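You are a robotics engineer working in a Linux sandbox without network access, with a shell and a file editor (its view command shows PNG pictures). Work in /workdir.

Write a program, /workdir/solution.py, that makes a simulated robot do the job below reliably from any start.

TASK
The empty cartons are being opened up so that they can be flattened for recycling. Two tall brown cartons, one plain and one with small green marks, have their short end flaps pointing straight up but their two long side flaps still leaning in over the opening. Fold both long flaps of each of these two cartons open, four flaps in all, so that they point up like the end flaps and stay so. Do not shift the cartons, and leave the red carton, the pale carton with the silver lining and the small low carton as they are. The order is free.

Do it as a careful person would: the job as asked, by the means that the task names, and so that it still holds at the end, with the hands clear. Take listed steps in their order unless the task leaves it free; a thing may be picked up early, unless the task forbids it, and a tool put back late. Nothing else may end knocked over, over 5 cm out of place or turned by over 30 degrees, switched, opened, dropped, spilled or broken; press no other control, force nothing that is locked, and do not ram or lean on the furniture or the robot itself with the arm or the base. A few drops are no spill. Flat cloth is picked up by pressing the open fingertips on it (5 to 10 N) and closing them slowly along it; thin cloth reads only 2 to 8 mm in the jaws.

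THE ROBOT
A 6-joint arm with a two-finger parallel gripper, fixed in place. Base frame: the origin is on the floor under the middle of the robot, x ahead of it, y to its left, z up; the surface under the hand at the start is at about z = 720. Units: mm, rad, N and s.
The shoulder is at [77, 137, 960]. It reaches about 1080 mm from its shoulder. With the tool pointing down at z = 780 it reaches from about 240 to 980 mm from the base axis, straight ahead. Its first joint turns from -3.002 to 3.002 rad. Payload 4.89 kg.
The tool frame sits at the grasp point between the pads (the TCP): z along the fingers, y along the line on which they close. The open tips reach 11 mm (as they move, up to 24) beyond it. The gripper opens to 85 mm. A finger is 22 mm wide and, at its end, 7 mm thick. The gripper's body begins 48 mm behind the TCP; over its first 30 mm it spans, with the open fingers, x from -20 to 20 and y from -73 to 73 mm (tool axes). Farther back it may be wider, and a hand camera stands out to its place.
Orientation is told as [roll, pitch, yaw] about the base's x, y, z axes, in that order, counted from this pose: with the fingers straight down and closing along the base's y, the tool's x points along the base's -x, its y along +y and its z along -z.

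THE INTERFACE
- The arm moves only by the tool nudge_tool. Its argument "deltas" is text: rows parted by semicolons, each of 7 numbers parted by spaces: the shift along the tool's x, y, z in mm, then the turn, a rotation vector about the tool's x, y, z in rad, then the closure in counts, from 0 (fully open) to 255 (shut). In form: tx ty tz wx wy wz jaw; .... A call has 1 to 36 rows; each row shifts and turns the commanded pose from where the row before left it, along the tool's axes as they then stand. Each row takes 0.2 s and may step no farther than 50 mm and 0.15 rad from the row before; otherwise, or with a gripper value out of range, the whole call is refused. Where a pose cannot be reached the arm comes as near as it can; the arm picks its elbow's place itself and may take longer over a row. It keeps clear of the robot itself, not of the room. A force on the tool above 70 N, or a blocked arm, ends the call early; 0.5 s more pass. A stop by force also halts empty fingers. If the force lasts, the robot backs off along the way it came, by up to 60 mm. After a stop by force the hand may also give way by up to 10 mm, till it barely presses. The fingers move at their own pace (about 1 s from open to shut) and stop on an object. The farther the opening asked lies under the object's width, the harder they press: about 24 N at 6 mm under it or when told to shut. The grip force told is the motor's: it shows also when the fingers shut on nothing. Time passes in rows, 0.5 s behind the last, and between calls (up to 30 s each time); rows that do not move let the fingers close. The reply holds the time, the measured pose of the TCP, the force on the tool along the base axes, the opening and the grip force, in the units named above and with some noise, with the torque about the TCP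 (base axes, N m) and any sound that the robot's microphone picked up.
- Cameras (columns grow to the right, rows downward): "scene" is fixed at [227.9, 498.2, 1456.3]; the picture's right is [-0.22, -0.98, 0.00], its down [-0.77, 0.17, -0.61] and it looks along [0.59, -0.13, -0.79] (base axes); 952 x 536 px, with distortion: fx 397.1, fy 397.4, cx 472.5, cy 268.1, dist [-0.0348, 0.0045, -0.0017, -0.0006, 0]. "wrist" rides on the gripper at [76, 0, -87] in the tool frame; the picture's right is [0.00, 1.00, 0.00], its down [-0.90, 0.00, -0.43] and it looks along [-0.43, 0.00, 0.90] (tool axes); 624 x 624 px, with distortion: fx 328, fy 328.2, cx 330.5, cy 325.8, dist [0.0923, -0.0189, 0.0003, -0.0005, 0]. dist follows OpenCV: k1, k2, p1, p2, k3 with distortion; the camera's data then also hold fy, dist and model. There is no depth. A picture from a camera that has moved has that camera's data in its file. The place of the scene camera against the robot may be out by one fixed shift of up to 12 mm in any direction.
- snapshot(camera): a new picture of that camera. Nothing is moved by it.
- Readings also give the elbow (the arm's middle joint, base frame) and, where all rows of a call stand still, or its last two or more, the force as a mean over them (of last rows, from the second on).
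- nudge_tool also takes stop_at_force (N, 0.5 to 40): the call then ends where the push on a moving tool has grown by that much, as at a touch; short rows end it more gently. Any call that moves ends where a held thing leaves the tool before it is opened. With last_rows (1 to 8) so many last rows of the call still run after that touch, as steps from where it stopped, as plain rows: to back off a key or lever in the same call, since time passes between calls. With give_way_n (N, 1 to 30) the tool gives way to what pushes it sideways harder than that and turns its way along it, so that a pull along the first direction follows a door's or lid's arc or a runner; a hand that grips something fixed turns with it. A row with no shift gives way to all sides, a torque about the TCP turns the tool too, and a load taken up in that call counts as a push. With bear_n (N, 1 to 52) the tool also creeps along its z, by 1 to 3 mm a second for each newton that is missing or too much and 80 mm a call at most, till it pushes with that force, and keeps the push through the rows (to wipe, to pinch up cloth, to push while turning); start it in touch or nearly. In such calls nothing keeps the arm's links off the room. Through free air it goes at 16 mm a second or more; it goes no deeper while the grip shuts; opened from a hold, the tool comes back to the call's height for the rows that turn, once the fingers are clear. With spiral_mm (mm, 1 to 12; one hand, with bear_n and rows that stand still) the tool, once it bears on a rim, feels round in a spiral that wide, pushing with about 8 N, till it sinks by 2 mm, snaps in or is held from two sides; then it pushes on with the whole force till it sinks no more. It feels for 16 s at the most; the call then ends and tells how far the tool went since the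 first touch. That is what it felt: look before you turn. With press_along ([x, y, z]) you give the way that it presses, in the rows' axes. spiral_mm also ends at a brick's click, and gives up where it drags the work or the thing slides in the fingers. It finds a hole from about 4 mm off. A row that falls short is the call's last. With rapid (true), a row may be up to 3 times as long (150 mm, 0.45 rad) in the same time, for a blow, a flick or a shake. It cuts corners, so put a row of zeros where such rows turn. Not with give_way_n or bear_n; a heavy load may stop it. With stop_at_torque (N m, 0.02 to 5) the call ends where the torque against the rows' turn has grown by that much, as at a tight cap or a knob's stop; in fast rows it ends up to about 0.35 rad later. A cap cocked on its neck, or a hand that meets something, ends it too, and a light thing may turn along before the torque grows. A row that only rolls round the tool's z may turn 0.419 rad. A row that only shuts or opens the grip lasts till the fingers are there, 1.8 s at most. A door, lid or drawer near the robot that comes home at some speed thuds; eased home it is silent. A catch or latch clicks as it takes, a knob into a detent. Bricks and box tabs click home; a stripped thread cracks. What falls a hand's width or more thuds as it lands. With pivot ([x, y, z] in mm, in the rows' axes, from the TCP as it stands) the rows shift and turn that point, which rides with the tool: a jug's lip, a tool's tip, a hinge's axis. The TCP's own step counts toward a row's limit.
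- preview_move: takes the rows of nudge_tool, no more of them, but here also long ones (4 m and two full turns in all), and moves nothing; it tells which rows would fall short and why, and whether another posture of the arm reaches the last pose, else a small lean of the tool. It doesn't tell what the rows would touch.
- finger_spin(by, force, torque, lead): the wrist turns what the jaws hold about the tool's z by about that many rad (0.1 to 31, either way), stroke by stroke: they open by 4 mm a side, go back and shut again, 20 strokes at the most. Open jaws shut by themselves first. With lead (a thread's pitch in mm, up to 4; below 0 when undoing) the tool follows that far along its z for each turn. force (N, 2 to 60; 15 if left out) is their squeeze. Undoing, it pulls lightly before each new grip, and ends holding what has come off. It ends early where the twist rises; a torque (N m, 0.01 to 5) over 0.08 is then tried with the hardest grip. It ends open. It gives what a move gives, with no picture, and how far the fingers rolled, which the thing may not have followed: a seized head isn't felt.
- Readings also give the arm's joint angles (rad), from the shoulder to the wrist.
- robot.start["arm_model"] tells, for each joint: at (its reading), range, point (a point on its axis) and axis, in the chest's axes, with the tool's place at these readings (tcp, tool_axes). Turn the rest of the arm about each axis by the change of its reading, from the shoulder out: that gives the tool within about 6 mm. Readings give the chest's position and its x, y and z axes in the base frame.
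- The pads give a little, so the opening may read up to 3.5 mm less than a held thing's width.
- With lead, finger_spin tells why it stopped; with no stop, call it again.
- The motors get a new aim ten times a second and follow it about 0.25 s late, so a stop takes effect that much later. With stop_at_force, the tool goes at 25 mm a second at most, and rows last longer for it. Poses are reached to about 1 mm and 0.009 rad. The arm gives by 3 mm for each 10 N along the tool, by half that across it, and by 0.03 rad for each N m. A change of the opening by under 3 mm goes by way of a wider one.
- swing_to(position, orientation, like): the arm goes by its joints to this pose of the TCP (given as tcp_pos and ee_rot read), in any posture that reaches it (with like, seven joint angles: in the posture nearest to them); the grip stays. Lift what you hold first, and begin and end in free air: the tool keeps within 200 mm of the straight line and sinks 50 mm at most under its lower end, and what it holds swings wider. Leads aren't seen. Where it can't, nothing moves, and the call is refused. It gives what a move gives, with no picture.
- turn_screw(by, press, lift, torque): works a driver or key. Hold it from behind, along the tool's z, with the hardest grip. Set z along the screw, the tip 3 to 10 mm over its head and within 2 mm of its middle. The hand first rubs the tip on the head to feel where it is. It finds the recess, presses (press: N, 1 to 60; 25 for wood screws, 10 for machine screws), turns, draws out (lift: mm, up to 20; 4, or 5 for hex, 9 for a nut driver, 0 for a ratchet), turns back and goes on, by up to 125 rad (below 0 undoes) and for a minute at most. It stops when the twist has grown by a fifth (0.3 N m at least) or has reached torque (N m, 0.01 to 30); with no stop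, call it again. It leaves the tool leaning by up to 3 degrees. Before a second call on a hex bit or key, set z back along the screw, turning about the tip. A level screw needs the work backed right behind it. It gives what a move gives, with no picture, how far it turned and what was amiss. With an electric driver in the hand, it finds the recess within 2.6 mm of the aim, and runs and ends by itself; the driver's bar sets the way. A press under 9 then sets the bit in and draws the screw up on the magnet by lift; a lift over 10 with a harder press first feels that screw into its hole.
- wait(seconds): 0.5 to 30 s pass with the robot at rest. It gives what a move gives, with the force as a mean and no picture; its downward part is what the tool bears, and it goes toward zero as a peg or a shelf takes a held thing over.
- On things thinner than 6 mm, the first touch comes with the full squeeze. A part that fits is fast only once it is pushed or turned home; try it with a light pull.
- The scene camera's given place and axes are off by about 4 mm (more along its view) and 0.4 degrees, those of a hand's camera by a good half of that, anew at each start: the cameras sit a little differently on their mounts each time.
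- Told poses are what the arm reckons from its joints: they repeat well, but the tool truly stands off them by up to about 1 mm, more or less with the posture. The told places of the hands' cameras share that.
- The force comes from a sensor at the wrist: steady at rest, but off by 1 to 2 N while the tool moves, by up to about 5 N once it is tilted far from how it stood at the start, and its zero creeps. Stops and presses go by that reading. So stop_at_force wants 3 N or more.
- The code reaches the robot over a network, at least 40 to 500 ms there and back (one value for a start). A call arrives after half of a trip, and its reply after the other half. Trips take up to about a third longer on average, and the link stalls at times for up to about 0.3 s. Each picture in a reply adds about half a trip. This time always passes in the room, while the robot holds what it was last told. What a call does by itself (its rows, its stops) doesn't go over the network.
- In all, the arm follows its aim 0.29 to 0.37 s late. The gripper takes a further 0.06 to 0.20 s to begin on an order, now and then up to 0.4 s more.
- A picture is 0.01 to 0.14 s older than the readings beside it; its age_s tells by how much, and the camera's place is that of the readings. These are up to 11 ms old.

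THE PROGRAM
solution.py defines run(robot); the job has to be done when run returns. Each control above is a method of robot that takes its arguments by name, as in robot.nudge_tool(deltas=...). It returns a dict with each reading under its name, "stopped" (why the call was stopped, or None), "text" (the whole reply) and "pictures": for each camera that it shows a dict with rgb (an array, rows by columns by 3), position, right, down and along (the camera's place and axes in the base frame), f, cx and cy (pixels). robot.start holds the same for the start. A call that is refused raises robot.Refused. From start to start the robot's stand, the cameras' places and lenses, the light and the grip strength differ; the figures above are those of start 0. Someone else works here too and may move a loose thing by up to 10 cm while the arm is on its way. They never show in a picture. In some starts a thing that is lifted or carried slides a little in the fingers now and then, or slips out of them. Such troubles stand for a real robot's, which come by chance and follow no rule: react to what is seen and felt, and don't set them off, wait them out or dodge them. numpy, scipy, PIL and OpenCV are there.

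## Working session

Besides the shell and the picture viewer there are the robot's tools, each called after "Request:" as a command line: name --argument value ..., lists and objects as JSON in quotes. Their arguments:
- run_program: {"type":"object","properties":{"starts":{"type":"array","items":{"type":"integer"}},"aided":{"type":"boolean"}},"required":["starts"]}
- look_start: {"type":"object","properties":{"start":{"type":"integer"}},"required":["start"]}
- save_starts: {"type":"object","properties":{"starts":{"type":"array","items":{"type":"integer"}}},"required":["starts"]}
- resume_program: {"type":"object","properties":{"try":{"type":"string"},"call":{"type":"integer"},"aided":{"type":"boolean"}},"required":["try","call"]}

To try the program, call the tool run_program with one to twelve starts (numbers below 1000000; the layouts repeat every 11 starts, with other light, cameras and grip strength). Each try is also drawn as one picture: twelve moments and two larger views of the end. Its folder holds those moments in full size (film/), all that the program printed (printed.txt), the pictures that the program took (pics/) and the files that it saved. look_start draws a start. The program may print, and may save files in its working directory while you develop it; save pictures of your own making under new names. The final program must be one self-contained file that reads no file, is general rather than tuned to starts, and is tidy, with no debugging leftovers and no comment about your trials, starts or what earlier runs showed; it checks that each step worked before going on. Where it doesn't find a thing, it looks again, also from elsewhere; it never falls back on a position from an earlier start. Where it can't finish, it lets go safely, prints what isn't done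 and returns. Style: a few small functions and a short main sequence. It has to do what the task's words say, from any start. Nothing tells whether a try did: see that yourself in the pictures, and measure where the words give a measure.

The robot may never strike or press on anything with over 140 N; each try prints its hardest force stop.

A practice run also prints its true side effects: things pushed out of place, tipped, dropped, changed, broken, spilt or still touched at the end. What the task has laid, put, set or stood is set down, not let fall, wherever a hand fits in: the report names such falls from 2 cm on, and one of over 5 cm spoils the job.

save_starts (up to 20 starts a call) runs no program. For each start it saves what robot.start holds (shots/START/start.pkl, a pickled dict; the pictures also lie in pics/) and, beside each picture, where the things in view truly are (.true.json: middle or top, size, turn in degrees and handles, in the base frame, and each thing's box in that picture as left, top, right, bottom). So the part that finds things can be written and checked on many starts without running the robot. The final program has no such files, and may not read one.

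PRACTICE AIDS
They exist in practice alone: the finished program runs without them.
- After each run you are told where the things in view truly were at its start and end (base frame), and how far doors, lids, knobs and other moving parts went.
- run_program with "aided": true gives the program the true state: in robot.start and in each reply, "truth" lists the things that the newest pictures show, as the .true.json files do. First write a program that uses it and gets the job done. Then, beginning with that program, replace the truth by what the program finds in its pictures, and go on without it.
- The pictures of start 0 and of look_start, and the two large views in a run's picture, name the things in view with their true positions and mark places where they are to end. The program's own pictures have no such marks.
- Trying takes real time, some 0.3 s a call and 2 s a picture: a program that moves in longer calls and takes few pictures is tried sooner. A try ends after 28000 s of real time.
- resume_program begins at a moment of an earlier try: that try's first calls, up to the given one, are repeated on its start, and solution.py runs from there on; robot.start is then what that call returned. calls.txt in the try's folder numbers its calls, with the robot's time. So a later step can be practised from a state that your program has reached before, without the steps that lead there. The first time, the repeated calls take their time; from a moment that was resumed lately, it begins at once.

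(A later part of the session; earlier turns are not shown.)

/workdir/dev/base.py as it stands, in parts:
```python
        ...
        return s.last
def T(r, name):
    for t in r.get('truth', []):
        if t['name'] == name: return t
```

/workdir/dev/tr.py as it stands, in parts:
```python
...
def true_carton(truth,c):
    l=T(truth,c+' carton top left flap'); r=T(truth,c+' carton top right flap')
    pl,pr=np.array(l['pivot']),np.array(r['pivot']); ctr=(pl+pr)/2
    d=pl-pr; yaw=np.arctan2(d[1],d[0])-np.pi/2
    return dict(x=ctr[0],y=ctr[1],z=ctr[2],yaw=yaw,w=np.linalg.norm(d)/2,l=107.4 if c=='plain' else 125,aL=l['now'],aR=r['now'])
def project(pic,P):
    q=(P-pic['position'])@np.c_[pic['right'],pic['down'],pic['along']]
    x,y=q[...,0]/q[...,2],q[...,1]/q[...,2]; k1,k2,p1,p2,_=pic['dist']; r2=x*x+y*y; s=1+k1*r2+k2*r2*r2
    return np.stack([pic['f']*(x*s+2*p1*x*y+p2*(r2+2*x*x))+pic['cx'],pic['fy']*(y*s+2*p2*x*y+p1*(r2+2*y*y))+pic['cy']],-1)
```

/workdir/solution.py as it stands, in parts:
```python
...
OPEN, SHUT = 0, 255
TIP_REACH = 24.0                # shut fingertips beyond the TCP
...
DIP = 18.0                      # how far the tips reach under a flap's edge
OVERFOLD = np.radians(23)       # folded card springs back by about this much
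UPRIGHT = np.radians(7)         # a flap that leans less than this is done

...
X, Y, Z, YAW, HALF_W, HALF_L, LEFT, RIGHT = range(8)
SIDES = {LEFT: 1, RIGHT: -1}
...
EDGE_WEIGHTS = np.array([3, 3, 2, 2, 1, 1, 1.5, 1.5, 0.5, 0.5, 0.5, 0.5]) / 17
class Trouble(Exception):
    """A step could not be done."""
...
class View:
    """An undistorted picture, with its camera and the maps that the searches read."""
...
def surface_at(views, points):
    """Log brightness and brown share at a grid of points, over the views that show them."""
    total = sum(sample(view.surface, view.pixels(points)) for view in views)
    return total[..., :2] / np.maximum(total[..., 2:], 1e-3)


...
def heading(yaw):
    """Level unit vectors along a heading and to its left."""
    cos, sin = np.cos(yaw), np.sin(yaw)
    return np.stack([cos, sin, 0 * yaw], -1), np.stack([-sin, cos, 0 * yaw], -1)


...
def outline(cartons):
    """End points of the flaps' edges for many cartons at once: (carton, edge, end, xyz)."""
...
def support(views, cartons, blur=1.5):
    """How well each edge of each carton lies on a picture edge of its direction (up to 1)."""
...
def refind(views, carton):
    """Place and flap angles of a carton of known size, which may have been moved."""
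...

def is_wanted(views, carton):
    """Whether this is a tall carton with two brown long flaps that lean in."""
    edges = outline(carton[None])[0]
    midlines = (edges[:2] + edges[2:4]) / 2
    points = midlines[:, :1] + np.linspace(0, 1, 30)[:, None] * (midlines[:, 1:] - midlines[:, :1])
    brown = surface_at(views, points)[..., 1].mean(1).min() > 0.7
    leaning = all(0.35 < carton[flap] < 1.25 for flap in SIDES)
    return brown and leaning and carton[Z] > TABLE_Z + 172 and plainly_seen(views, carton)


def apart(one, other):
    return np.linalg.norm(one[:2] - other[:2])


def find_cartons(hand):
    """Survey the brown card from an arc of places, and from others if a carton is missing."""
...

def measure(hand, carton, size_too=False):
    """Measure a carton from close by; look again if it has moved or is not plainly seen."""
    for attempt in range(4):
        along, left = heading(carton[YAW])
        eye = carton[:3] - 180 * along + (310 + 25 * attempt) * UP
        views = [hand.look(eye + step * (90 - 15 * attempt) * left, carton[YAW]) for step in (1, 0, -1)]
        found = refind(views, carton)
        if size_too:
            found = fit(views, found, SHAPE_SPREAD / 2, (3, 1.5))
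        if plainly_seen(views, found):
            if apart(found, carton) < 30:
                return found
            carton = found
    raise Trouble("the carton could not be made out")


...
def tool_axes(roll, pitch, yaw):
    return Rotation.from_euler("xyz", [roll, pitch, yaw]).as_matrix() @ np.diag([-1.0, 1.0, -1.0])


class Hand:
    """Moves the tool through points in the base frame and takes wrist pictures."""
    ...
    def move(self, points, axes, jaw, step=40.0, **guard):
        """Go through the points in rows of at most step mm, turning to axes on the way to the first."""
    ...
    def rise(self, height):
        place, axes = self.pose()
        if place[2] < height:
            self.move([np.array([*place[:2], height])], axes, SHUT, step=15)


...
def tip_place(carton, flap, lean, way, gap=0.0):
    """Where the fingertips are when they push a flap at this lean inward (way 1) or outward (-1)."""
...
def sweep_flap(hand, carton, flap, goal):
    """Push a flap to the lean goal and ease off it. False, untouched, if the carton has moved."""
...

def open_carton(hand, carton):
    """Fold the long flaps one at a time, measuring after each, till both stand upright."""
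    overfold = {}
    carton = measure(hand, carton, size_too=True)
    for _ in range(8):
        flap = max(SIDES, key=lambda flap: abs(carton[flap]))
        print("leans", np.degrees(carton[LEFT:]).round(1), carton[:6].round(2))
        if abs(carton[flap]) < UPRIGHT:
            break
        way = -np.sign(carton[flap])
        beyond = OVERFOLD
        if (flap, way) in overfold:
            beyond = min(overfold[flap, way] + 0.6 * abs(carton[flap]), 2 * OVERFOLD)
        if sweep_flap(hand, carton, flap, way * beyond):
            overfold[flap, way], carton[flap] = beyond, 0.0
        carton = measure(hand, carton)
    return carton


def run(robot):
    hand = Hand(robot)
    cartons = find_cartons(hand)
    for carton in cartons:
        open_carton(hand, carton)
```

```bash
cd /workdir; python3 - <<'EOF'
s=open('solution.py').read()
s=s[:s.index('def open_carton')]+'''def open_carton(hand, carton):
    """Fold the long flaps one at a time, measuring after each, till both stand upright."""
    overfolds = {}
    for tries_left in reversed(range(9)):
        carton[:] = measure(hand, carton)
        flap = max(SIDES, key=lambda flap: abs(carton[flap]))
        print("leans", np.degrees(carton[LEFT:]).round(1), carton[:6].round(2))
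        if abs(carton[flap]) < UPRIGHT:
            return
        if not tries_left:
            raise Trouble(f"a flap still leans by {np.degrees(carton[flap]):.0f} degrees")
        way, overfold = -np.sign(carton[flap]), OVERFOLD
        if (flap, way) in overfolds:
            overfold = min(overfolds[flap, way] + 0.6 * abs(carton[flap]), 2 * OVERFOLD)
        if sweep_flap(hand, carton, flap, way * overfold):
            overfolds[flap, way], carton[flap] = overfold, 0.0


def run(robot):
    hand, cartons, faults = Hand(robot), [], {}
    try:
        cartons = find_cartons(hand)
    except (Trouble, robot.Refused) as trouble:
        print(f"The search for the cartons broke off: {trouble}")
    # The second round checks that the flaps have stayed up, and takes up what failed.
    order = list(range(len(cartons)))
    for number in order + order[::-1]:
        try:
            open_carton(hand, cartons[number])
            faults.pop(number, None)
        except (Trouble, robot.Refused) as trouble:
            faults[number] = trouble
    for number, trouble in faults.items():
        print(f"Not done: the carton at {cartons[number][:2].round()}: {trouble}")
    if len(cartons) < 2:
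        print(f"Not done: {2 - len(cartons)} of the two cartons could not be found.")
    elif not faults:
        print("All four long flaps stand upright.")
'''
s=s.replace('def measure(hand, carton, size_too=False):','def measure(hand, carton):')
s=s.replace('''        if size_too:
''','''        if leans_in(found):   # its size shows best before it is opened
''')
s=s.replace('''    leaning = all(0.35 < carton[flap] < 1.25 for flap in SIDES)
    return brown and leaning and''','''    return brown and leans_in(carton) and''')
s=s.replace('''def is_wanted(''','''def leans_in(carton):
    return all(0.35 < carton[flap] < 1.25 for flap in SIDES)


def is_wanted(''')
open('solution.py','w').write(s)
EOF
cat > dev/sumr.py <<'EOF'
import sys,glob
for f in sorted(glob.glob(sys.argv[1]+'/printed.txt')): print(f); print(open(f).read())
EOF
```

```text
(no output)
```

Request:
run_program --starts '[20,21,22]'

```text
start 20: the program ran to its end; ended at 173 s after 82 calls; force stops 0; side effects: none; picture: runs/005_start20/film.png
truly, at the start (base frame, mm): plain carton top left flap middle [715.0, 438.0, 937.0], turned to 45.0 degrees (shut 90.0, open 0.0); plain carton top right flap middle [762.0, 353.0, 937.0], turned to 45.0 degrees (shut 90.0, open 0.0); green-marked carton top left flap middle [465.0, 682.0, 949.0], turned to 45.0 degrees (shut 90.0, open 0.0); green-marked carton top right flap middle [532.0, 606.0, 949.0], turned to 45.0 degrees (shut 90.0, open 0.0); plain carton top front flap middle [646.0, 344.0, 945.0], turned to 1.5 degrees (shut 90.0, open 0.0); foil-lined carton top front flap middle [522.0, 445.0, 906.0], turned to -35.0 degrees (shut 90.0, open 0.0); plain carton middle [645.0, 343.0, 817.0], turned -61.0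 degrees
truly, at the end (base frame, mm): plain carton top left flap middle [703.0, 460.0, 948.0], turned to 0.7 degrees (shut 90.0, open 0.0); plain carton top right flap middle [776.0, 329.0, 948.0], turned to -2.1 degrees (shut 90.0, open 0.0); green-marked carton top left flap middle [447.0, 703.0, 960.0], turned to 0.2 degrees (shut 90.0, open 0.0); green-marked carton top right flap middle [552.0, 584.0, 960.0], turned to -4.5 degrees (shut 90.0, open 0.0); plain carton top front flap middle [645.0, 344.0, 945.0], turned to 1.1 degrees (shut 90.0, open 0.0); small carton top left flap middle [806.0, 254.0, 889.0], turned to -12.0 degrees (shut 90.0, open 0.0); plain carton top back flap middle [837.0, 450.0, 944.0], turned to -8.1 degrees (shut 90.0, open 0.0); small carton top front flap middle [830.0, 151.0, 875.0], turned to 48.0 degrees (shut 90.0, open 0.0); small carton top back flap middle [909.0, 273.0, 873.0], turned to 52.0 degrees (shut 90.0, open 0.0); foil-lined carton top right flap middle [649.0, 504.0, 897.0], turned to 61.1 degrees (shut 90.0, open 0.0); plain carton side panel middle [775.0, 330.0, 817.0], turned to -0.0 degrees (shut 0.0, open 88.0); plain carton middle [645.0, 343.0, 817.0], turned -61.0 degrees; foil-lined carton top front flap middle [522.0, 445.0, 906.0], turned to -35.0 degrees (shut 90.0, open 0.0); small carton top right flap middle [937.0, 169.0, 887.0], turned to -20.0 degrees (shut 90.0, open 0.0); small carton far side panel middle [812.0, 250.0, 789.0], turned to 0.0 degrees (shut 0.0, open 88.0); plain carton far side panel middle [703.0, 461.0, 817.0], turned to 0.0 degrees (shut 0.0, open 88.0)
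truly, parts that move: plain carton top left flap turns from 90 (shut) to 0 (open) degrees: 45 at the start, -22.7 to 45 on the way, 0.7 at the end; plain carton top right flap turns from 90 (shut) to 0 (open) degrees: 45 at the start, -21.3 to 45.1 on the way, -2.1 at the end; green-marked carton top left flap turns from 90 (shut) to 0 (open) degrees: 45 at the start, -23.7 to 45 on the way, 0.2 at the end; green-marked carton top right flap turns from 90 (shut) to 0 (open) degrees: 45 at the start, -23.1 to 45.1 on the way, -4.5 at the end; plain carton top front flap turns from 90 (shut) to 0 (open) degrees: 1.5 at the start, 1.1 to 1.5 on the way, 1.1 at the end; foil-lined carton top front flap turns from 90 (shut) to 0 (open) degrees: -35 at the start, -35 to -35 on the way, -35 at the end; green-marked carton top front flap turns from 90 (shut) to 0 (open) degrees: -1 at the start, -1 to -1 on the way, -1 at the end; red carton top front flap turns from 90 (shut) to 0 (open) degrees: -52.1 at the start, -52.1 to -52.1 on the way, -52.1 at the end
leans [48.2 47.2] [7.3809e+02 3.9587e+02 9.1002e+02 5.1000e-01 7.4800e+01 1.0957e+02]
leans [-4. 47.] [7.3776e+02 3.9599e+02 9.1002e+02 5.1000e-01 7.4800e+01 1.0957e+02]
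leans [ 2.3 -3.4] [7.3745e+02 3.9660e+02 9.1002e+02 5.1000e-01 7.4800e+01 1.0957e+02]
leans [46.7 46.7] [4.9609e+02 6.4299e+02 9.1945e+02 7.3000e-01 7.8570e+01 1.2662e+02]
leans [-6.8 46.7] [4.9575e+02 6.4316e+02 9.1945e+02 7.2000e-01 7.8570e+01 1.2662e+02]
leans [-0.8 -5.2] [4.9590e+02 6.4299e+02 9.1945e+02 7.3000e-01 7.8570e+01 1.2662e+02]
leans [-0.2 -5.8] [4.9540e+02 6.4335e+02 9.1945e+02 7.3000e-01 7.8570e+01 1.2662e+02]
leans [ 2.3 -3.5] [7.3736e+02 3.9647e+02 9.1002e+02 5.1000e-01 7.4800e+01 1.0957e+02]
All four long flaps stand upright.

start 21: the program ran to its end; ended at 146 s after 82 calls; force stops 0; side effects: none; picture: runs/005_start21/film.png
truly, at the start (base frame, mm): plain carton top left flap middle [786.0, 438.0, 937.0], turned to 45.0 degrees (shut 90.0, open 0.0); plain carton top right flap middle [833.0, 353.0, 937.0], turned to 45.0 degrees (shut 90.0, open 0.0); green-marked carton top left flap middle [536.0, 682.0, 949.0], turned to 45.0 degrees (shut 90.0, open 0.0); green-marked carton top right flap middle [603.0, 606.0, 949.0], turned to 45.0 degrees (shut 90.0, open 0.0); green-marked carton top front flap middle [475.0, 561.0, 956.0], turned to -1.0 degrees (shut 90.0, open 0.0); red carton top front flap middle [278.0, 632.0, 920.0], turned to -52.1 degrees (shut 90.0, open 0.0); foil-lined carton top front flap middle [593.0, 444.0, 906.0], turned to -35.0 degrees (shut 90.0, open 0.0); green-marked carton middle [476.0, 561.0, 822.0], turned -48.0 degrees; plain carton top front flap middle [716.0, 344.0, 945.0], turned to 1.5 degrees (shut 90.0, open 0.0)
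truly, at the end (base frame, mm): plain carton top left flap middle [775.0, 458.0, 948.0], turned to 3.7 degrees (shut 90.0, open 0.0); plain carton top right flap middle [847.0, 328.0, 948.0], turned to -3.3 degrees (shut 90.0, open 0.0); green-marked carton top left flap middle [518.0, 702.0, 960.0], turned to 1.9 degrees (shut 90.0, open 0.0); green-marked carton top right flap middle [623.0, 584.0, 960.0], turned to -3.7 degrees (shut 90.0, open 0.0); green-marked carton top front flap middle [475.0, 561.0, 956.0], turned to -1.0 degrees (shut 90.0, open 0.0); foil-lined carton top front flap middle [593.0, 444.0, 906.0], turned to -35.0 degrees (shut 90.0, open 0.0); teal mailing bag middle [765.0, 731.0, 1169.0]; foil-lined carton top left flap middle [663.0, 566.0, 903.0], turned to 50.0 degrees (shut 90.0, open 0.0); green-marked carton top back flap middle [663.0, 727.0, 956.0], turned to -1.0 degrees (shut 90.0, open 0.0); foil-lined carton top right flap middle [719.0, 503.0, 897.0], turned to 61.1 degrees (shut 90.0, open 0.0); plain carton top front flap middle [716.0, 344.0, 945.0], turned to 1.2 degrees (shut 90.0, open 0.0); red carton top right flap middle [437.0, 718.0, 925.0], turned to 50.2 degrees (shut 90.0, open 0.0); foil-lined carton top back flap middle [781.0, 613.0, 912.0], turned to -9.0 degrees (shut 90.0, open 0.0); green-marked carton side panel middle [621.0, 586.0, 822.0], turned to -0.0 degrees (shut 0.0, open 88.0); green-marked carton middle [476.0, 561.0, 822.0], turned -48.0 degrees; foil-lined carton middle [608.0, 458.0, 801.0], turned -48.0 degrees
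truly, parts that move: plain carton top left flap turns from 90 (shut) to 0 (open) degrees: 45 at the start, -21.2 to 45 on the way, 3.7 at the end; plain carton top right flap turns from 90 (shut) to 0 (open) degrees: 45 at the start, -22.4 to 45.1 on the way, -3.3 at the end; green-marked carton top left flap turns from 90 (shut) to 0 (open) degrees: 45 at the start, -22.7 to 45 on the way, 1.9 at the end; green-marked carton top right flap turns from 90 (shut) to 0 (open) degrees: 45 at the start, -22.6 to 45.1 on the way, -3.7 at the end; green-marked carton top front flap turns from 90 (shut) to 0 (open) degrees: -1 at the start, -1 to -1 on the way, -1 at the end; red carton top front flap turns from 90 (shut) to 0 (open) degrees: -52.1 at the start, -52.1 to -52.1 on the way, -52.1 at the end; foil-lined carton top front flap turns from 90 (shut) to 0 (open) degrees: -35 at the start, -35 to -35 on the way, -35 at the end; plain carton top front flap turns from 90 (shut) to 0 (open) degrees: 1.5 at the start, 1.1 to 1.5 on the way, 1.2 at the end
leans [47.1 46.1] [5.6448e+02 6.3912e+02 9.2278e+02 7.2000e-01 7.8360e+01 1.2581e+02]
leans [-5.  46.3] [5.6464e+02 6.3934e+02 9.2278e+02 7.2000e-01 7.8360e+01 1.2581e+02]
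leans [ 2.1 -4.8] [5.6395e+02 6.3958e+02 9.2278e+02 7.2000e-01 7.8360e+01 1.2581e+02]
leans [48.2 47. ] [8.0669e+02 3.9256e+02 9.1317e+02 5.1000e-01 7.4760e+01 1.0926e+02]
leans [-0.9 46.9] [8.0777e+02 3.9366e+02 9.1317e+02 5.0000e-01 7.4760e+01 1.0926e+02]
leans [ 5.5 -4.5] [8.0839e+02 3.9424e+02 9.1317e+02 5.0000e-01 7.4760e+01 1.0926e+02]
leans [ 5.6 -4.6] [8.0836e+02 3.9462e+02 9.1317e+02 5.0000e-01 7.4760e+01 1.0926e+02]
leans [ 1.8 -4.4] [5.6426e+02 6.3943e+02 9.2278e+02 7.2000e-01 7.8360e+01 1.2581e+02]
All four long flaps stand upright.

start 22: the program ran to its end; ended at 942 s after 418 calls; force stops 0; side effects: none; picture: runs/005_start22/film.png
truly, at the start (base frame, mm): plain carton top left flap middle [715.0, 438.0, 937.0], turned to 45.0 degrees (shut 90.0, open 0.0); plain carton top right flap middle [762.0, 353.0, 937.0], turned to 45.0 degrees (shut 90.0, open 0.0); green-marked carton top left flap middle [465.0, 682.0, 949.0], turned to 45.0 degrees (shut 90.0, open 0.0); green-marked carton top right flap middle [532.0, 606.0, 949.0], turned to 45.0 degrees (shut 90.0, open 0.0); plain carton top front flap middle [646.0, 344.0, 945.0], turned to 1.5 degrees (shut 90.0, open 0.0); foil-lined carton top front flap middle [522.0, 444.0, 906.0], turned to -35.0 degrees (shut 90.0, open 0.0)
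truly, at the end (base frame, mm): plain carton top left flap middle [704.0, 458.0, 948.0], turned to 3.3 degrees (shut 90.0, open 0.0); plain carton top right flap middle [786.0, 310.0, 940.0], turned to -38.5 degrees (shut 90.0, open 0.0); green-marked carton top left flap middle [449.0, 700.0, 960.0], turned to 4.0 degrees (shut 90.0, open 0.0); green-marked carton top right flap middle [566.0, 568.0, 952.0], turned to -38.4 degrees (shut 90.0, open 0.0); plain carton top front flap middle [646.0, 343.0, 945.0], turned to 1.2 degrees (shut 90.0, open 0.0); small carton top left flap middle [806.0, 254.0, 889.0], turned to -12.0 degrees (shut 90.0, open 0.0); plain carton top back flap middle [838.0, 450.0, 944.0], turned to -8.9 degrees (shut 90.0, open 0.0); small carton top front flap middle [830.0, 150.0, 875.0], turned to 48.0 degrees (shut 90.0, open 0.0); small carton top back flap middle [909.0, 273.0, 873.0], turned to 52.0 degrees (shut 90.0, open 0.0); foil-lined carton top right flap middle [649.0, 503.0, 897.0], turned to 61.1 degrees (shut 90.0, open 0.0); plain carton side panel middle [775.0, 330.0, 817.0], turned to -0.0 degrees (shut 0.0, open 88.0); plain carton middle [645.0, 343.0, 817.0], turned -61.0 degrees; foil-lined carton top front flap middle [522.0, 444.0, 906.0], turned to -35.0 degrees (shut 90.0, open 0.0); small carton top right flap middle [937.0, 168.0, 887.0], turned to -20.0 degrees (shut 90.0, open 0.0); small carton far side panel middle [812.0, 250.0, 789.0], turned to 0.0 degrees (shut 0.0, open 88.0); plain carton far side panel middle [703.0, 460.0, 817.0], turned to 0.0 degrees (shut 0.0, open 88.0)
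truly, parts that move: plain carton top left flap turns from 90 (shut) to 0 (open) degrees: 45 at the start, -24.8 to 45 on the way, 3.3 at the end; plain carton top right flap turns from 90 (shut) to 0 (open) degrees: 45 at the start, -49.3 to 50.3 on the way, -38.5 at the end; green-marked carton top left flap turns from 90 (shut) to 0 (open) degrees: 45 at the start, -24.6 to 45 on the way, 4 at the end; green-marked carton top right flap turns from 90 (shut) to 0 (open) degrees: 45 at the start, -47.9 to 49.3 on the way, -38.4 at the end; plain carton top front flap turns from 90 (shut) to 0 (open) degrees: 1.5 at the start, 1.1 to 1.5 on the way, 1.2 at the end; foil-lined carton top front flap turns from 90 (shut) to 0 (open) degrees: -35 at the start, -35 to -35 on the way, -35 at the end; green-marked carton top front flap turns from 90 (shut) to 0 (open) degrees: -1 at the start, -1.1 to -1 on the way, -1.1 at the end; red carton top right flap turns from 90 (shut) to 0 (open) degrees: 50.2 at the start, 50.2 to 50.2 on the way, 50.2 at the end
0972e+02]
leans [46.8 46.7] [4.9718e+02 6.4373e+02 9.1719e+02 7.3000e-01 7.8350e+01 1.2598e+02]
leans [-8.2 47.2] [4.9734e+02 6.4345e+02 9.1719e+02 7.3000e-01 7.8350e+01 1.2598e+02]
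leans [-1.3 -7.7] [4.9692e+02 6.4454e+02 9.1719e+02 7.3000e-01 7.8350e+01 1.2598e+02]
leans [-1.6 28.3] [4.9682e+02 6.4372e+02 9.1719e+02 7.3000e-01 7.8350e+01 1.2598e+02]
leans [ -1.  -31.4] [4.9737e+02 6.4353e+02 9.1719e+02 7.4000e-01 7.8350e+01 1.2598e+02]
leans [-0.2 45.1] [4.9660e+02 6.4391e+02 9.1719e+02 7.3000e-01 7.8350e+01 1.2598e+02]
leans [ -0.5 -39.3] [4.9737e+02 6.4303e+02 9.1719e+02 7.4000e-01 7.8350e+01 1.2598e+02]
leans [ 0.9 44.5] [4.9658e+02 6.4389e+02 9.1719e+02 7.3000e-01 7.8350e+01 1.2598e+02]
leans [  0.6 -39.8] [4.9721e+02 6.4314e+02 9.1719e+02 7.4000e-01 7.8350e+01 1.2598e+02]
leans [  0.7 -39.7] [4.9712e+02 6.4302e+02 9.1719e+02 7.4000e-01 7.8350e+01 1.2598e+02]
leans [ 1.  27.2] [4.9752e+02 6.4315e+02 9.1719e+02 7.4000e-01 7.8350e+01 1.2598e+02]
leans [  1.5 -28. ] [4.9713e+02 6.4345e+02 9.1719e+02 7.4000e-01 7.8350e+01 1.2598e+02]
leans [ 2.2 43.1] [4.9651e+02 6.4393e+02 9.1719e+02 7.3000e-01 7.8350e+01 1.2598e+02]
leans [  1.7 -39.6] [4.9741e+02 6.4306e+02 9.1719e+02 7.4000e-01 7.8350e+01 1.2598e+02]
leans [ 2.8 44.7] [4.9680e+02 6.4388e+02 9.1719e+02 7.3000e-01 7.8350e+01 1.2598e+02]
leans [  2.7 -39.6] [4.9732e+02 6.4318e+02 9.1719e+02 7.4000e-01 7.8350e+01 1.2598e+02]
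leans [ 3.7 44.1] [4.9652e+02 6.4398e+02 9.1719e+02 7.3000e-01 7.8350e+01 1.2598e+02]
leans [  3.5 -39.9] [4.9749e+02 6.4319e+02 9.1719e+02 7.4000e-01 7.8350e+01 1.2598e+02]
leans [  1.2 -40. ] [7.4080e+02 3.9700e+02 9.0633e+02 5.2000e-01 7.5010e+01 1.0972e+02]
leans [ 1.5 27.3] [7.4031e+02 3.9705e+02 9.0633e+02 5.1000e-01 7.5010e+01 1.0972e+02]
leans [  1.9 -27.5] [7.4062e+02 3.9682e+02 9.0633e+02 5.2000e-01 7.5010e+01 1.0972e+02]
leans [ 2.6 41.9] [7.4019e+02 3.9740e+02 9.0633e+02 5.1000e-01 7.5010e+01 1.0972e+02]
leans [  2.7 -40.3] [7.4086e+02 3.9702e+02 9.0633e+02 5.2000e-01 7.5010e+01 1.0972e+02]
leans [ 3.5 41.8] [7.4010e+02 3.9748e+02 9.0633e+02 5.1000e-01 7.5010e+01 1.0972e+02]
leans [  3.3 -40.5] [7.4092e+02 3.9714e+02 9.0633e+02 5.2000e-01 7.5010e+01 1.0972e+02]
leans [ 4.  41.8] [7.4042e+02 3.9743e+02 9.0633e+02 5.2000e-01 7.5010e+01 1.0972e+02]
leans [  4.2 -40.5] [7.4250e+02 3.9800e+02 9.0633e+02 5.1000e-01 7.5010e+01 1.0972e+02]
Not done: the carton at [742. 398.]: a flap still leans by -41 degrees
Not done: the carton at [497. 643.]: a flap still leans by -40 degrees
```

```bash
cd /workdir; cp solution.py dev/v1.py; python3 - <<'EOF'
s=open('dev/v1.py').read()
s=s[:s.index('def run(robot)')]+'''
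def T(r, name):
    for t in r['truth']:
        if t['name'] == name: return t
def run(robot):
    hand = Hand(robot)
    plans = {'green-marked': [(LEFT, -28), (LEFT, -3), (LEFT, 0), (RIGHT, -40), (RIGHT, -10), (RIGHT, 0), (RIGHT, 10), (RIGHT, -5), (RIGHT, -12), (RIGHT, -20), (LEFT, 12), (LEFT, -8), (LEFT, -16), (LEFT, -22)],
             'plain': [(LEFT, -15), (LEFT, -20), (LEFT, -34), (LEFT, 0), (RIGHT, -25), (RIGHT, 0), (LEFT, 15), (LEFT, -10), (LEFT, -18), (RIGHT, -30), (RIGHT, 2), (LEFT, -25)]}
    for name, plan in plans.items():
        names = {LEFT: name + ' carton top left flap', RIGHT: name + ' carton top right flap'}
        pl, pr = (np.array(T(robot.start, names[f])['pivot']) for f in SIDES)
        c = np.r_[(pl + pr) / 2, np.arctan2(*(pl - pr)[1::-1]) - np.pi / 2, np.linalg.norm(pl - pr) / 2, 115, 0, 0]
        axes = tool_axes(0, -0.17, c[YAW])
        now = lambda: [T(hand.reading, names[f])['now'] for f in SIDES]
        for flap, goal in plan:
            c[LEFT:] = np.radians(now()); goal = np.radians(goal); way = np.sign(goal - c[flap])
            tcp = lambda lean, gap=0: tip_place(c, flap, lean, way, gap) - TIP_REACH * axes[:, 2]
            entry = tcp(c[flap], 14); above = np.array([*entry[:2], c[Z] + 144])
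            hand.move([above], axes, SHUT, step=30); before = now()
            hand.move([entry], axes, SHUT, step=10)
            arc = [tcp(a) for a in np.linspace(c[flap], goal, 20)]
            hand.move(arc, axes, SHUT, step=5); peak = now()
            hand.move(arc[::-2] + [entry], axes, SHUT, step=10); hand.rise(above[2])
            print(name[:5], 'LR'[flap - LEFT], 'goal', round(np.degrees(goal)), before, peak, now())
'''
open('solution.py','w').write(s)
EOF
```

```text
(no output)
```

Request:
run_program --starts '[12]' --aided true

```text
start 12: the program ran to its end; ended at 429 s after 130 calls; force stops 0; side effects: none; picture: runs/006_start12/film.png
truly, at the start (base frame, mm): plain carton top left flap middle [786.0, 438.0, 937.0], turned to 45.0 degrees (shut 90.0, open 0.0); plain carton top right flap middle [833.0, 353.0, 937.0], turned to 45.0 degrees (shut 90.0, open 0.0); green-marked carton top left flap middle [535.0, 682.0, 949.0], turned to 45.0 degrees (shut 90.0, open 0.0); green-marked carton top right flap middle [603.0, 606.0, 949.0], turned to 45.0 degrees (shut 90.0, open 0.0)
truly, at the end (base frame, mm): plain carton top left flap middle [768.0, 471.0, 946.0], turned to -17.6 degrees (shut 90.0, open 0.0); plain carton top right flap middle [844.0, 334.0, 948.0], turned to 6.6 degrees (shut 90.0, open 0.0); green-marked carton top left flap middle [512.0, 708.0, 959.0], turned to -10.8 degrees (shut 90.0, open 0.0); green-marked carton top right flap middle [629.0, 576.0, 958.0], turned to -19.6 degrees (shut 90.0, open 0.0); plain carton top front flap middle [716.0, 344.0, 945.0], turned to 1.2 degrees (shut 90.0, open 0.0); plain carton top back flap middle [908.0, 451.0, 944.0], turned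 to -8.7 degrees (shut 90.0, open 0.0); foil-lined carton top right flap middle [719.0, 504.0, 897.0], turned to 61.1 degrees (shut 90.0, open 0.0); foil-lined carton top back flap middle [781.0, 613.0, 912.0], turned to -9.0 degrees (shut 90.0, open 0.0); foil-lined carton top left flap middle [663.0, 567.0, 903.0], turned to 50.0 degrees (shut 90.0, open 0.0); foil-lined carton top front flap middle [593.0, 445.0, 906.0], turned to -35.0 degrees (shut 90.0, open 0.0); plain carton far side panel middle [773.0, 461.0, 817.0], turned to 0.0 degrees (shut 0.0, open 88.0); foil-lined carton side panel middle [740.0, 481.0, 801.0], turned to -0.0 degrees (shut 0.0, open 88.0); plain carton middle [715.0, 344.0, 817.0], turned -61.0 degrees; plain carton end panel middle [903.0, 448.0, 817.0], turned to 0.0 degrees (shut 0.0, open 88.0); plain carton side panel middle [846.0, 331.0, 817.0], turned to -0.0 degrees (shut 0.0, open 88.0); small carton top left flap middle [877.0, 254.0, 889.0], turned to -12.0 degrees (shut 90.0, open 0.0)
truly, parts that move: plain carton top left flap turns from 90 (shut) to 0 (open) degrees: 45 at the start, -33.2 to 45 on the way, -17.6 at the end; plain carton top right flap turns from 90 (shut) to 0 (open) degrees: 45 at the start, -30 to 45.5 on the way, 6.6 at the end; green-marked carton top left flap turns from 90 (shut) to 0 (open) degrees: 45 at the start, -26.9 to 45 on the way, -10.8 at the end; green-marked carton top right flap turns from 90 (shut) to 0 (open) degrees: 45 at the start, -39.7 to 45.5 on the way, -19.6 at the end; green-marked carton top front flap turns from 90 (shut) to 0 (open) degrees: -1 at the start, -1 to -1 on the way, -1 at the end; green-marked carton top back flap turns from 90 (shut) to 0 (open) degrees: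 -1 at the start, -1.1 to -1 on the way, -1.1 at the end; red carton top right flap turns from 90 (shut) to 0 (open) degrees: 50.2 at the start, 50.2 to 50.2 on the way, 50.2 at the end; foil-lined carton top left flap turns from 90 (shut) to 0 (open) degrees: 50 at the start, 50 to 50 on the way, 50 at the end
green L goal -28 [45.0, 45.0] [-26.9, 45.2] [-10.8, 45.2]
green L goal -3 [-10.8, 45.2] [0.4, 45.3] [0.5, 45.3]
green L goal 0 [0.5, 45.3] [-3.6, 45.4] [-3.7, 45.5]
green R goal -40 [-3.7, 45.5] [-3.0, -39.7] [-3.0, -27.1]
green R goal -10 [-3.0, -27.1] [-2.7, -6.2] [-2.7, -5.6]
green R goal 0 [-2.7, -5.6] [-2.5, 3.9] [-2.4, 5.0]
green R goal 10 [-2.4, 5.0] [-2.2, 13.4] [-2.2, 13.4]
green R goal -5 [-2.2, 13.4] [-2.0, -8.0] [-1.9, -8.3]
green R goal -12 [-1.9, -8.3] [-1.7, -13.9] [-1.7, -14.9]
green R goal -20 [-1.7, -14.9] [-1.5, -20.7] [-1.4, -21.2]
green L goal 12 [-1.4, -21.2] [14.0, -21.0] [14.2, -20.9]
green L goal -8 [14.2, -20.9] [-10.2, -20.6] [-10.3, -20.6]
green L goal -16 [-10.3, -20.6] [-17.4, -20.3] [-10.8, -20.1]
green L goal -22 [-10.8, -20.1] [-22.5, -19.8] [-10.8, -19.6]
plain L goal -15 [45.0, 45.0] [-16.1, 45.1] [5.1, 45.1]
plain L goal -20 [5.1, 45.1] [-20.2, 45.2] [-0.4, 45.3]
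plain L goal -34 [-0.4, 45.3] [-33.2, 45.4] [-17.6, 45.4]
plain L goal 0 [-17.6, 45.4] [5.0, 45.5] [5.0, 45.5]
plain R goal -25 [5.0, 45.5] [5.1, -24.6] [5.1, -6.8]
plain R goal 0 [5.1, -6.8] [5.3, 5.1] [5.3, 5.1]
plain L goal 15 [5.3, 5.1] [17.2, 5.3] [17.4, 5.3]
plain L goal -10 [17.4, 5.3] [-11.7, 5.5] [-11.8, 5.5]
plain L goal -18 [-11.8, 5.5] [-19.0, 5.7] [-17.6, 5.8]
plain R goal -30 [-17.6, 5.8] [-12.4, -30.0] [-12.2, -13.4]
plain R goal 2 [-12.2, -13.4] [-12.0, 5.6] [-11.9, 6.4]
plain L goal -25 [-11.9, 6.4] [-24.5, 6.5] [-17.6, 6.6]
```

```bash
cd /workdir; python3 - <<'EOF'
s=open('dev/v1.py').read()
s=s[:s.index('def open_carton')]+'''def open_carton(hand, carton):
    """Fold the long flaps one at a time, measuring after each, till both stand upright."""
    goals, slack = {}, set()
    for pushes_left in reversed(range(9)):
        carton[:] = measure(hand, carton)
        flap = max(SIDES, key=lambda flap: abs(carton[flap]))
        lean = carton[flap]
        print("leans", np.degrees(carton[LEFT:]).round(1))
        if abs(lean) < UPRIGHT:
            return
        if not pushes_left:
            raise Trouble(f"a flap still leans by {np.degrees(lean):.0f} degrees")
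        if lean < 0:
            slack.add(flap)
        if flap in slack:     # once creased past upright, it stays where it is put
            goal = np.sign(lean) * RUN_ON
        elif flap in goals:   # it sprang back too far, so fold it farther
            goal = max(goals[flap] - 0.6 * lean, -2 * OVERFOLD)
        else:
            goal = -OVERFOLD
        if sweep_flap(hand, carton, flap, goal):
            goals[flap], carton[flap] = goal, 0.0


def run(robot):
    hand, cartons, faults = Hand(robot), [], {}
    try:
        cartons = find_cartons(hand)
    except (Trouble, robot.Refused) as trouble:
        print(f"The search for the cartons broke off: {trouble}")
    for _ in range(2):   # the second round checks that the flaps stayed up, and takes up what failed
        for number, carton in enumerate(cartons):
            try:
                open_carton(hand, carton)
                faults.pop(number, None)
            except (Trouble, robot.Refused) as trouble:
                faults[number] = trouble
    for number, trouble in faults.items():
        print(f"Not done: the carton at {cartons[number][:2].round()}: {trouble}")
    if len(cartons) < 2:
        print(f"Not done: {2 - len(cartons)} of the two cartons could not be found.")
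    elif not faults:
        print("All four long flaps stand upright.")
'''
s=s.replace('''OVERFOLD = np.radians(23)       # folded card springs back by about this much
''','''OVERFOLD = np.radians(22)       # folded card springs back by about this much
RUN_ON = np.radians(4)          # a slack flap ends this far ahead of the tips' aim
''')
open('dev/v2.py','w').write(s)
open('solution.py','w').write(s+'''
_run = run
def run(robot):
    global OVERFOLD
    OVERFOLD = np.radians(13 if robot.start["tcp_pos"][0] > 450 else 34)
    _run(robot)
''')
EOF
cat > dev/t3.py <<'EOF'
import sys, glob, time; sys.path.insert(0,'.')
from solution import *; import tr, pickle
np.set_printoptions(precision=2, suppress=True, linewidth=200)
for f in sorted(glob.glob(sys.argv[1]+'/log.pkl')):
    log=pickle.load(open(f,'rb')); es=[e for e in log if e['tag']=='survey']; views=[View(e['pic']) for e in es]
    for k in ('green-marked','plain'):
        m=tr.true_carton(es[0]['truth'],k); c=np.array([m['x'],m['y'],m['z'],m['yaw'],m['w'],m['l'],.8,.8]); le=heading(c[YAW])[1]; out=[]
        for i in range(4):
            vs=views[i:i+2]; off=np.mean([(v.eye-c[:3])@le for v in vs])
            c0=c.copy(); c0[:3]+=np.sign(off)*100*le; r=refind(vs,c0); s=support(vs,r)[0]
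            out.append(f'off {off:4.0f} err {apart(r,c):3.0f} s {s@EDGE_WEIGHTS:.2f}/{s[:2].min():.2f}')
        print(k[:5],' | '.join(out))
EOF
python3 dev/t3.py 'runs/004*'
```

```text
green off -412 err 181 s 0.46/0.70 | off -274 err 176 s 0.46/0.64 | off -136 err   6 s 0.74/0.88 | off    2 err   4 s 0.73/0.86
plain off -127 err   4 s 0.72/0.87 | off   13 err   3 s 0.72/0.86 | off  152 err   3 s 0.72/0.85 | off  292 err   4 s 0.69/0.83
green off -363 err 165 s 0.42/0.41 | off -223 err   7 s 0.69/0.81 | off  -83 err   8 s 0.71/0.82 | off   57 err   8 s 0.71/0.82
plain off  -87 err   5 s 0.69/0.81 | off   50 err   5 s 0.70/0.79 | off  186 err   6 s 0.70/0.80 | off  323 err   4 s 0.53/0.51
green off -350 err   4 s 0.56/0.53 | off -210 err   2 s 0.70/0.84 | off  -70 err   1 s 0.69/0.83 | off   70 err   2 s 0.68/0.85
plain off  -67 err   3 s 0.68/0.82 | off   69 err   3 s 0.70/0.84 | off  205 err   5 s 0.69/0.84 | off  340 err 198 s 0.43/0.70
green off -279 err   2 s 0.68/0.80 | off -139 err   3 s 0.75/0.85 | off    1 err   2 s 0.74/0.86 | off  140 err   2 s 0.74/0.84
plain off   10 err   2 s 0.70/0.85 | off  144 err   3 s 0.71/0.84 | off  279 err   4 s 0.57/0.55 | off  413 err 215 s 0.55/0.84
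```

Request:
run_program --starts '[13,14]' --aided true

```text
start 13: the program ran to its end; ended at 272 s after 130 calls; force stops 0; side effects: none; picture: runs/007_start13/film.png
truly, at the start (base frame, mm): plain carton top left flap middle [751.0, 473.0, 937.0], turned to 45.0 degrees (shut 90.0, open 0.0); plain carton top right flap middle [798.0, 388.0, 937.0], turned to 45.0 degrees (shut 90.0, open 0.0); green-marked carton top left flap middle [500.0, 718.0, 949.0], turned to 45.0 degrees (shut 90.0, open 0.0); green-marked carton top right flap middle [567.0, 641.0, 949.0], turned to 45.0 degrees (shut 90.0, open 0.0); plain carton top front flap middle [681.0, 379.0, 945.0], turned to 1.5 degrees (shut 90.0, open 0.0); foil-lined carton top front flap middle [558.0, 480.0, 906.0], turned to -35.0 degrees (shut 90.0, open 0.0)
truly, at the end (base frame, mm): plain carton top left flap middle [739.0, 494.0, 948.0], turned to 2.4 degrees (shut 90.0, open 0.0); plain carton top right flap middle [811.0, 365.0, 948.0], turned to -0.7 degrees (shut 90.0, open 0.0); green-marked carton top left flap middle [484.0, 736.0, 960.0], turned to 3.6 degrees (shut 90.0, open 0.0); green-marked carton top right flap middle [587.0, 619.0, 960.0], turned to -3.4 degrees (shut 90.0, open 0.0); green-marked carton top front flap middle [440.0, 596.0, 956.0], turned to -1.0 degrees (shut 90.0, open 0.0); teal mailing bag middle [730.0, 767.0, 1169.0]; foil-lined carton top front flap middle [558.0, 480.0, 906.0], turned to -35.0 degrees (shut 90.0, open 0.0); foil-lined carton top left flap middle [628.0, 602.0, 903.0], turned to 50.0 degrees (shut 90.0, open 0.0); green-marked carton top back flap middle [628.0, 763.0, 956.0], turned to -1.0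 degrees (shut 90.0, open 0.0); foil-lined carton top right flap middle [684.0, 539.0, 897.0], turned to 61.1 degrees (shut 90.0, open 0.0); plain carton top front flap middle [681.0, 379.0, 945.0], turned to 1.2 degrees (shut 90.0, open 0.0); red carton top right flap middle [402.0, 753.0, 925.0], turned to 50.2 degrees (shut 90.0, open 0.0); foil-lined carton top back flap middle [746.0, 648.0, 912.0], turned to -9.0 degrees (shut 90.0, open 0.0); green-marked carton side panel middle [586.0, 621.0, 822.0], turned to -0.0 degrees (shut 0.0, open 88.0); green-marked carton middle [440.0, 597.0, 822.0], turned -49.0 degrees; foil-lined carton middle [573.0, 493.0, 801.0], turned -48.0 degrees
truly, parts that move: plain carton top left flap turns from 90 (shut) to 0 (open) degrees: 45 at the start, -21.2 to 45 on the way, 2.4 at the end; plain carton top right flap turns from 90 (shut) to 0 (open) degrees: 45 at the start, -20.1 to 45.1 on the way, -0.7 at the end; green-marked carton top left flap turns from 90 (shut) to 0 (open) degrees: 45 at the start, -20.5 to 45 on the way, 3.6 at the end; green-marked carton top right flap turns from 90 (shut) to 0 (open) degrees: 45 at the start, -22.4 to 45.1 on the way, -3.4 at the end; plain carton top front flap turns from 90 (shut) to 0 (open) degrees: 1.5 at the start, 1.1 to 1.5 on the way, 1.2 at the end; foil-lined carton top front flap turns from 90 (shut) to 0 (open) degrees: -35 at the start, -35 to -35 on the way, -35 at the end; green-marked carton top front flap turns from 90 (shut) to 0 (open) degrees: -1 at the start, -1 to -1 on the way, -1 at the end; red carton top front flap turns from 90 (shut) to 0 (open) degrees: -52.1 at the start, -52.1 to -52.1 on the way, -52.1 at the end
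leans [47.9 47.2]
leans [ 9.6 46.7]
leans [15.5  9.4]
leans [-2.1 15.2]
leans [ 3.6 -1.5]
leans [46.5 46.5]
leans [ 7.5 46.2]
leans [13.4 12. ]
leans [-4.1 17.4]
leans [ 3.5 -4.3]
leans [ 4.2 -1.7]
leans [ 4.1 -4.6]
All four long flaps stand upright.

start 14: the program ran to its end; ended at 285 s after 130 calls; force stops 0; side effects: none; picture: runs/007_start14/film.png
truly, at the start (base frame, mm): plain carton top left flap middle [715.0, 438.0, 937.0], turned to 45.0 degrees (shut 90.0, open 0.0); plain carton top right flap middle [762.0, 353.0, 937.0], turned to 45.0 degrees (shut 90.0, open 0.0); green-marked carton top left flap middle [465.0, 682.0, 949.0], turned to 45.0 degrees (shut 90.0, open 0.0); green-marked carton top right flap middle [532.0, 606.0, 949.0], turned to 45.0 degrees (shut 90.0, open 0.0); plain carton top front flap middle [646.0, 344.0, 945.0], turned to 1.5 degrees (shut 90.0, open 0.0); foil-lined carton top front flap middle [522.0, 444.0, 906.0], turned to -35.0 degrees (shut 90.0, open 0.0)
truly, at the end (base frame, mm): plain carton top left flap middle [703.0, 460.0, 948.0], turned to 1.2 degrees (shut 90.0, open 0.0); plain carton top right flap middle [775.0, 330.0, 948.0], turned to -0.6 degrees (shut 90.0, open 0.0); green-marked carton top left flap middle [447.0, 702.0, 960.0], turned to 1.1 degrees (shut 90.0, open 0.0); green-marked carton top right flap middle [550.0, 585.0, 960.0], turned to -0.7 degrees (shut 90.0, open 0.0); green-marked carton top front flap middle [404.0, 561.0, 956.0], turned to -1.0 degrees (shut 90.0, open 0.0); foil-lined carton top front flap middle [522.0, 444.0, 906.0], turned to -35.0 degrees (shut 90.0, open 0.0); teal mailing bag middle [694.0, 731.0, 1169.0];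 foil-lined carton top left flap middle [592.0, 566.0, 903.0], turned to 50.0 degrees (shut 90.0, open 0.0); green-marked carton top back flap middle [593.0, 727.0, 956.0], turned to -1.0 degrees (shut 90.0, open 0.0); foil-lined carton top right flap middle [649.0, 503.0, 897.0], turned to 61.1 degrees (shut 90.0, open 0.0); plain carton top front flap middle [646.0, 344.0, 945.0], turned to 1.2 degrees (shut 90.0, open 0.0); red carton top right flap middle [366.0, 718.0, 925.0], turned to 50.2 degrees (shut 90.0, open 0.0); foil-lined carton top back flap middle [711.0, 613.0, 912.0], turned to -9.0 degrees (shut 90.0, open 0.0); green-marked carton side panel middle [550.0, 586.0, 822.0], turned to -0.0 degrees (shut 0.0, open 88.0); green-marked carton middle [405.0, 561.0, 822.0], turned -48.0 degrees; foil-lined carton middle [537.0, 458.0, 801.0], turned -48.0 degrees
truly, parts that move: plain carton top left flap turns from 90 (shut) to 0 (open) degrees: 45 at the start, -31 to 45 on the way, 1.2 at the end; plain carton top right flap turns from 90 (shut) to 0 (open) degrees: 45 at the start, -32 to 45.2 on the way, -0.6 at the end; green-marked carton top left flap turns from 90 (shut) to 0 (open) degrees: 45 at the start, -32.2 to 45 on the way, 1.1 at the end; green-marked carton top right flap turns from 90 (shut) to 0 (open) degrees: 45 at the start, -32.5 to 45.2 on the way, -0.7 at the end; plain carton top front flap turns from 90 (shut) to 0 (open) degrees: 1.5 at the start, 1.2 to 1.5 on the way, 1.2 at the end; foil-lined carton top front flap turns from 90 (shut) to 0 (open) degrees: -35 at the start, -35 to -35 on the way, -35 at the end; green-marked carton top front flap turns from 90 (shut) to 0 (open) degrees: -1 at the start, -1 to -1 on the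 way, -1 at the end; red carton top right flap turns from 90 (shut) to 0 (open) degrees: 50.2 at the start, 50.2 to 50.2 on the way, 50.2 at the end
leans [48.5 47.1]
leans [-15.6  47.4]
leans [ -9.4 -17.9]
leans [-9.8 -0.5]
leans [ 2.6 -1.2]
leans [46.8 46.6]
leans [-18.9  46.7]
leans [-12.4 -19.1]
leans [-12.5   0.2]
leans [0.3 0.7]
leans [ 2.7 -1.6]
leans [0.9 0.2]
All four long flaps stand upright.
```

```bash
cd /workdir; cp dev/v2.py solution.py; cat > dev/t4.py <<'EOF'
import sys, glob; sys.path.insert(0,'.')
from solution import *; import tr, pickle
np.set_printoptions(precision=2, suppress=True, linewidth=200)
def warm(rgb):
    log = np.log(cv2.GaussianBlur(rgb.astype(np.float32), (0, 0), 1.2) + 4)
    w, r = log[..., 0] - log[..., 2], log[..., 0] - log[..., 1]
    grey = (np.abs(w) < 0.35) & (rgb.min(2) > 35) & (rgb.max(2) < 250)
    return np.dstack([w-np.median(w[grey]), r-np.median(r[grey])]), np.median(w[grey])
def pts(c):
    e=outline(c[None])[0]; m=(e[:2]+e[2:4])/2
    return m[:,:1]+np.linspace(0,1,30)[:,None]*(m[:,1:]-m[:,:1])
for f in sorted(glob.glob('runs/004*/log.pkl')+glob.glob('runs/002*/log.pkl')):
    log=pickle.load(open(f,'rb'))
    for tag in ('survey','green-marked before','green-marked after','plain before','plain after'):
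        es=[e for e in log if e['tag']==tag][-4:]; views=[View(e['pic']) for e in es]; out=[]
        g=tr.true_carton(es[0]['truth'],'green-marked')
        cs={k:tr.true_carton(es[0]['truth'],k) for k in ('green-marked','plain') if tag=='survey' or k in tag}
        cs={k:np.array([m['x'],m['y'],m['z'],m['yaw'],m['w'],m['l'],*np.radians([m['aL'],m['aR']])]) for k,m in cs.items()}
        if 'after' not in tag: cs['pale']=np.array([g['x']+123.5,g['y']-111,880,.73,70.5,113,.87,1.06])
        if tag=='survey': cs['red']=np.array([g['x']-176,g['y']+113.5,894,.835,96.5,132,.47,.876])
        for k,c in cs.items():
            P=pts(c); w=np.median([tr.cv2.remap(warm(e['pic']['rgb'])[0],tr.project(e['pic'],P).astype(np.float32),None,1) for e in es],axis=(0,2))
            out.append(f"{k[:5]} {surface_at(views,P)[...,1].mean(1)} w{w[:,0]} r{w[:,1]}")
        print(tag[-6:],' | '.join(out))
EOF
python3 dev/t4.py
```

```text
survey green [0.95 1.  ] w[0.78 0.81] r[0.3 0.3] | plain [1.   0.93] w[0.75 0.69] r[0.25 0.24] | pale [0.79 0.37] w[0.6  0.53] r[0.23 0.21] | red [0.   0.04] w[0.   0.22] r[0.   0.11]
before green [1. 1.] w[0.82 0.79] r[0.3  0.29] | pale [0.52 0.67] w[0.56 0.57] r[0.21 0.22]
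 after green [0.99 0.99] w[0.79 0.82] r[0.31 0.29]
before plain [1. 1.] w[0.74 0.73] r[0.24 0.24] | pale [0.78 0.01] w[0.64 0.49] r[0.24 0.2 ]
 after plain [1.   0.92] w[0.76 0.78] r[0.25 0.26]
survey green [0.99 1.  ] w[0.8  0.84] r[0.3  0.32] | plain [1.   0.84] w[0.78 0.73] r[0.26 0.26] | pale [0.82 0.9 ] w[0.6  0.59] r[0.24 0.24] | red [0.44 0.43] w[0.58 0.55] r[0.25 0.26]
before green [1. 1.] w[0.82 0.83] r[0.3  0.31] | pale [0.75 0.84] w[0.59 0.62] r[0.23 0.24]
 after green [0.94 0.92] w[0.91 0.84] r[0.34 0.31]
before plain [1. 1.] w[0.8 0.8] r[0.26 0.27] | pale [0.82 0.69] w[0.66 0.58] r[0.26 0.23]
 after plain [0.98 0.93] w[0.82 0.8 ] r[0.29 0.27]
survey green [0.97 1.  ] w[0.81 0.82] r[0.31 0.31] | plain [1.  0.8] w[0.74 0.68] r[0.25 0.23] | pale [0.82 0.71] w[0.59 0.57] r[0.23 0.22] | red [0.2  0.03] w[0.2  0.53] r[0.11 0.24]
before green [1. 1.] w[0.8 0.8] r[0.29 0.29] | pale [0.56 0.67] w[0.56 0.57] r[0.2 0.2]
 after green [1. 1.] w[0.87 0.8 ] r[0.34 0.28]
before plain [1. 1.] w[0.73 0.71] r[0.24 0.23] | pale [0.83 0.5 ] w[0.6  0.55] r[0.22 0.21]
 after plain [0.98 0.94] w[0.73 0.67] r[0.25 0.24]
survey green [1. 1.] w[0.75 0.76] r[0.29 0.29] | plain [0.92 0.79] w[0.69 0.63] r[0.23 0.22] | pale [0.6 0.5] w[0.56 0.55] r[0.22 0.22] | red [0.32 0.01] w[0.61 0.5 ] r[0.29 0.23]
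before green [1. 1.] w[0.74 0.74] r[0.28 0.27] | pale [0.04 0.17] w[0.53 0.53] r[0.2 0.2]
 after green [0.75 0.99] w[0.75 0.76] r[0.29 0.28]
before plain [1. 1.] w[0.68 0.69] r[0.22 0.23] | pale [0.77 0.  ] w[0.59 0.51] r[0.22 0.2 ]
 after plain [0.81 0.93] w[0.7  0.69] r[0.23 0.23]
```

Request:
save_starts --starts '[100,101,102,103,104,105,106,107,108,109,110,111,112,113,114,115,116,117,118,119]'

```text
shots/100: start.pkl, pics/000_scene.true.json, pics/000_wrist.true.json
shots/101: start.pkl, pics/000_scene.true.json, pics/000_wrist.true.json
shots/102: start.pkl, pics/000_scene.true.json, pics/000_wrist.true.json
shots/103: start.pkl, pics/000_scene.true.json, pics/000_wrist.true.json
shots/104: start.pkl, pics/000_scene.true.json, pics/000_wrist.true.json
shots/105: start.pkl, pics/000_scene.true.json, pics/000_wrist.true.json
shots/106: start.pkl, pics/000_scene.true.json, pics/000_wrist.true.json
shots/107: start.pkl, pics/000_scene.true.json, pics/000_wrist.true.json
shots/108: start.pkl, pics/000_scene.true.json, pics/000_wrist.true.json
shots/109: start.pkl, pics/000_scene.true.json, pics/000_wrist.true.json
shots/110: start.pkl, pics/000_scene.true.json, pics/000_wrist.true.json
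shots/111: start.pkl, pics/000_scene.true.json, pics/000_wrist.true.json
shots/112: start.pkl, pics/000_scene.true.json, pics/000_wrist.true.json
shots/113: start.pkl, pics/000_scene.true.json, pics/000_wrist.true.json
shots/114: start.pkl, pics/000_scene.true.json, pics/000_wrist.true.json
shots/115: start.pkl, pics/000_scene.true.json, pics/000_wrist.true.json
shots/116: start.pkl, pics/000_scene.true.json, pics/000_wrist.true.json
shots/117: start.pkl, pics/000_scene.true.json, pics/000_wrist.true.json
shots/118: start.pkl, pics/000_scene.true.json, pics/000_wrist.true.json
shots/119: start.pkl, pics/000_scene.true.json, pics/000_wrist.true.json
```

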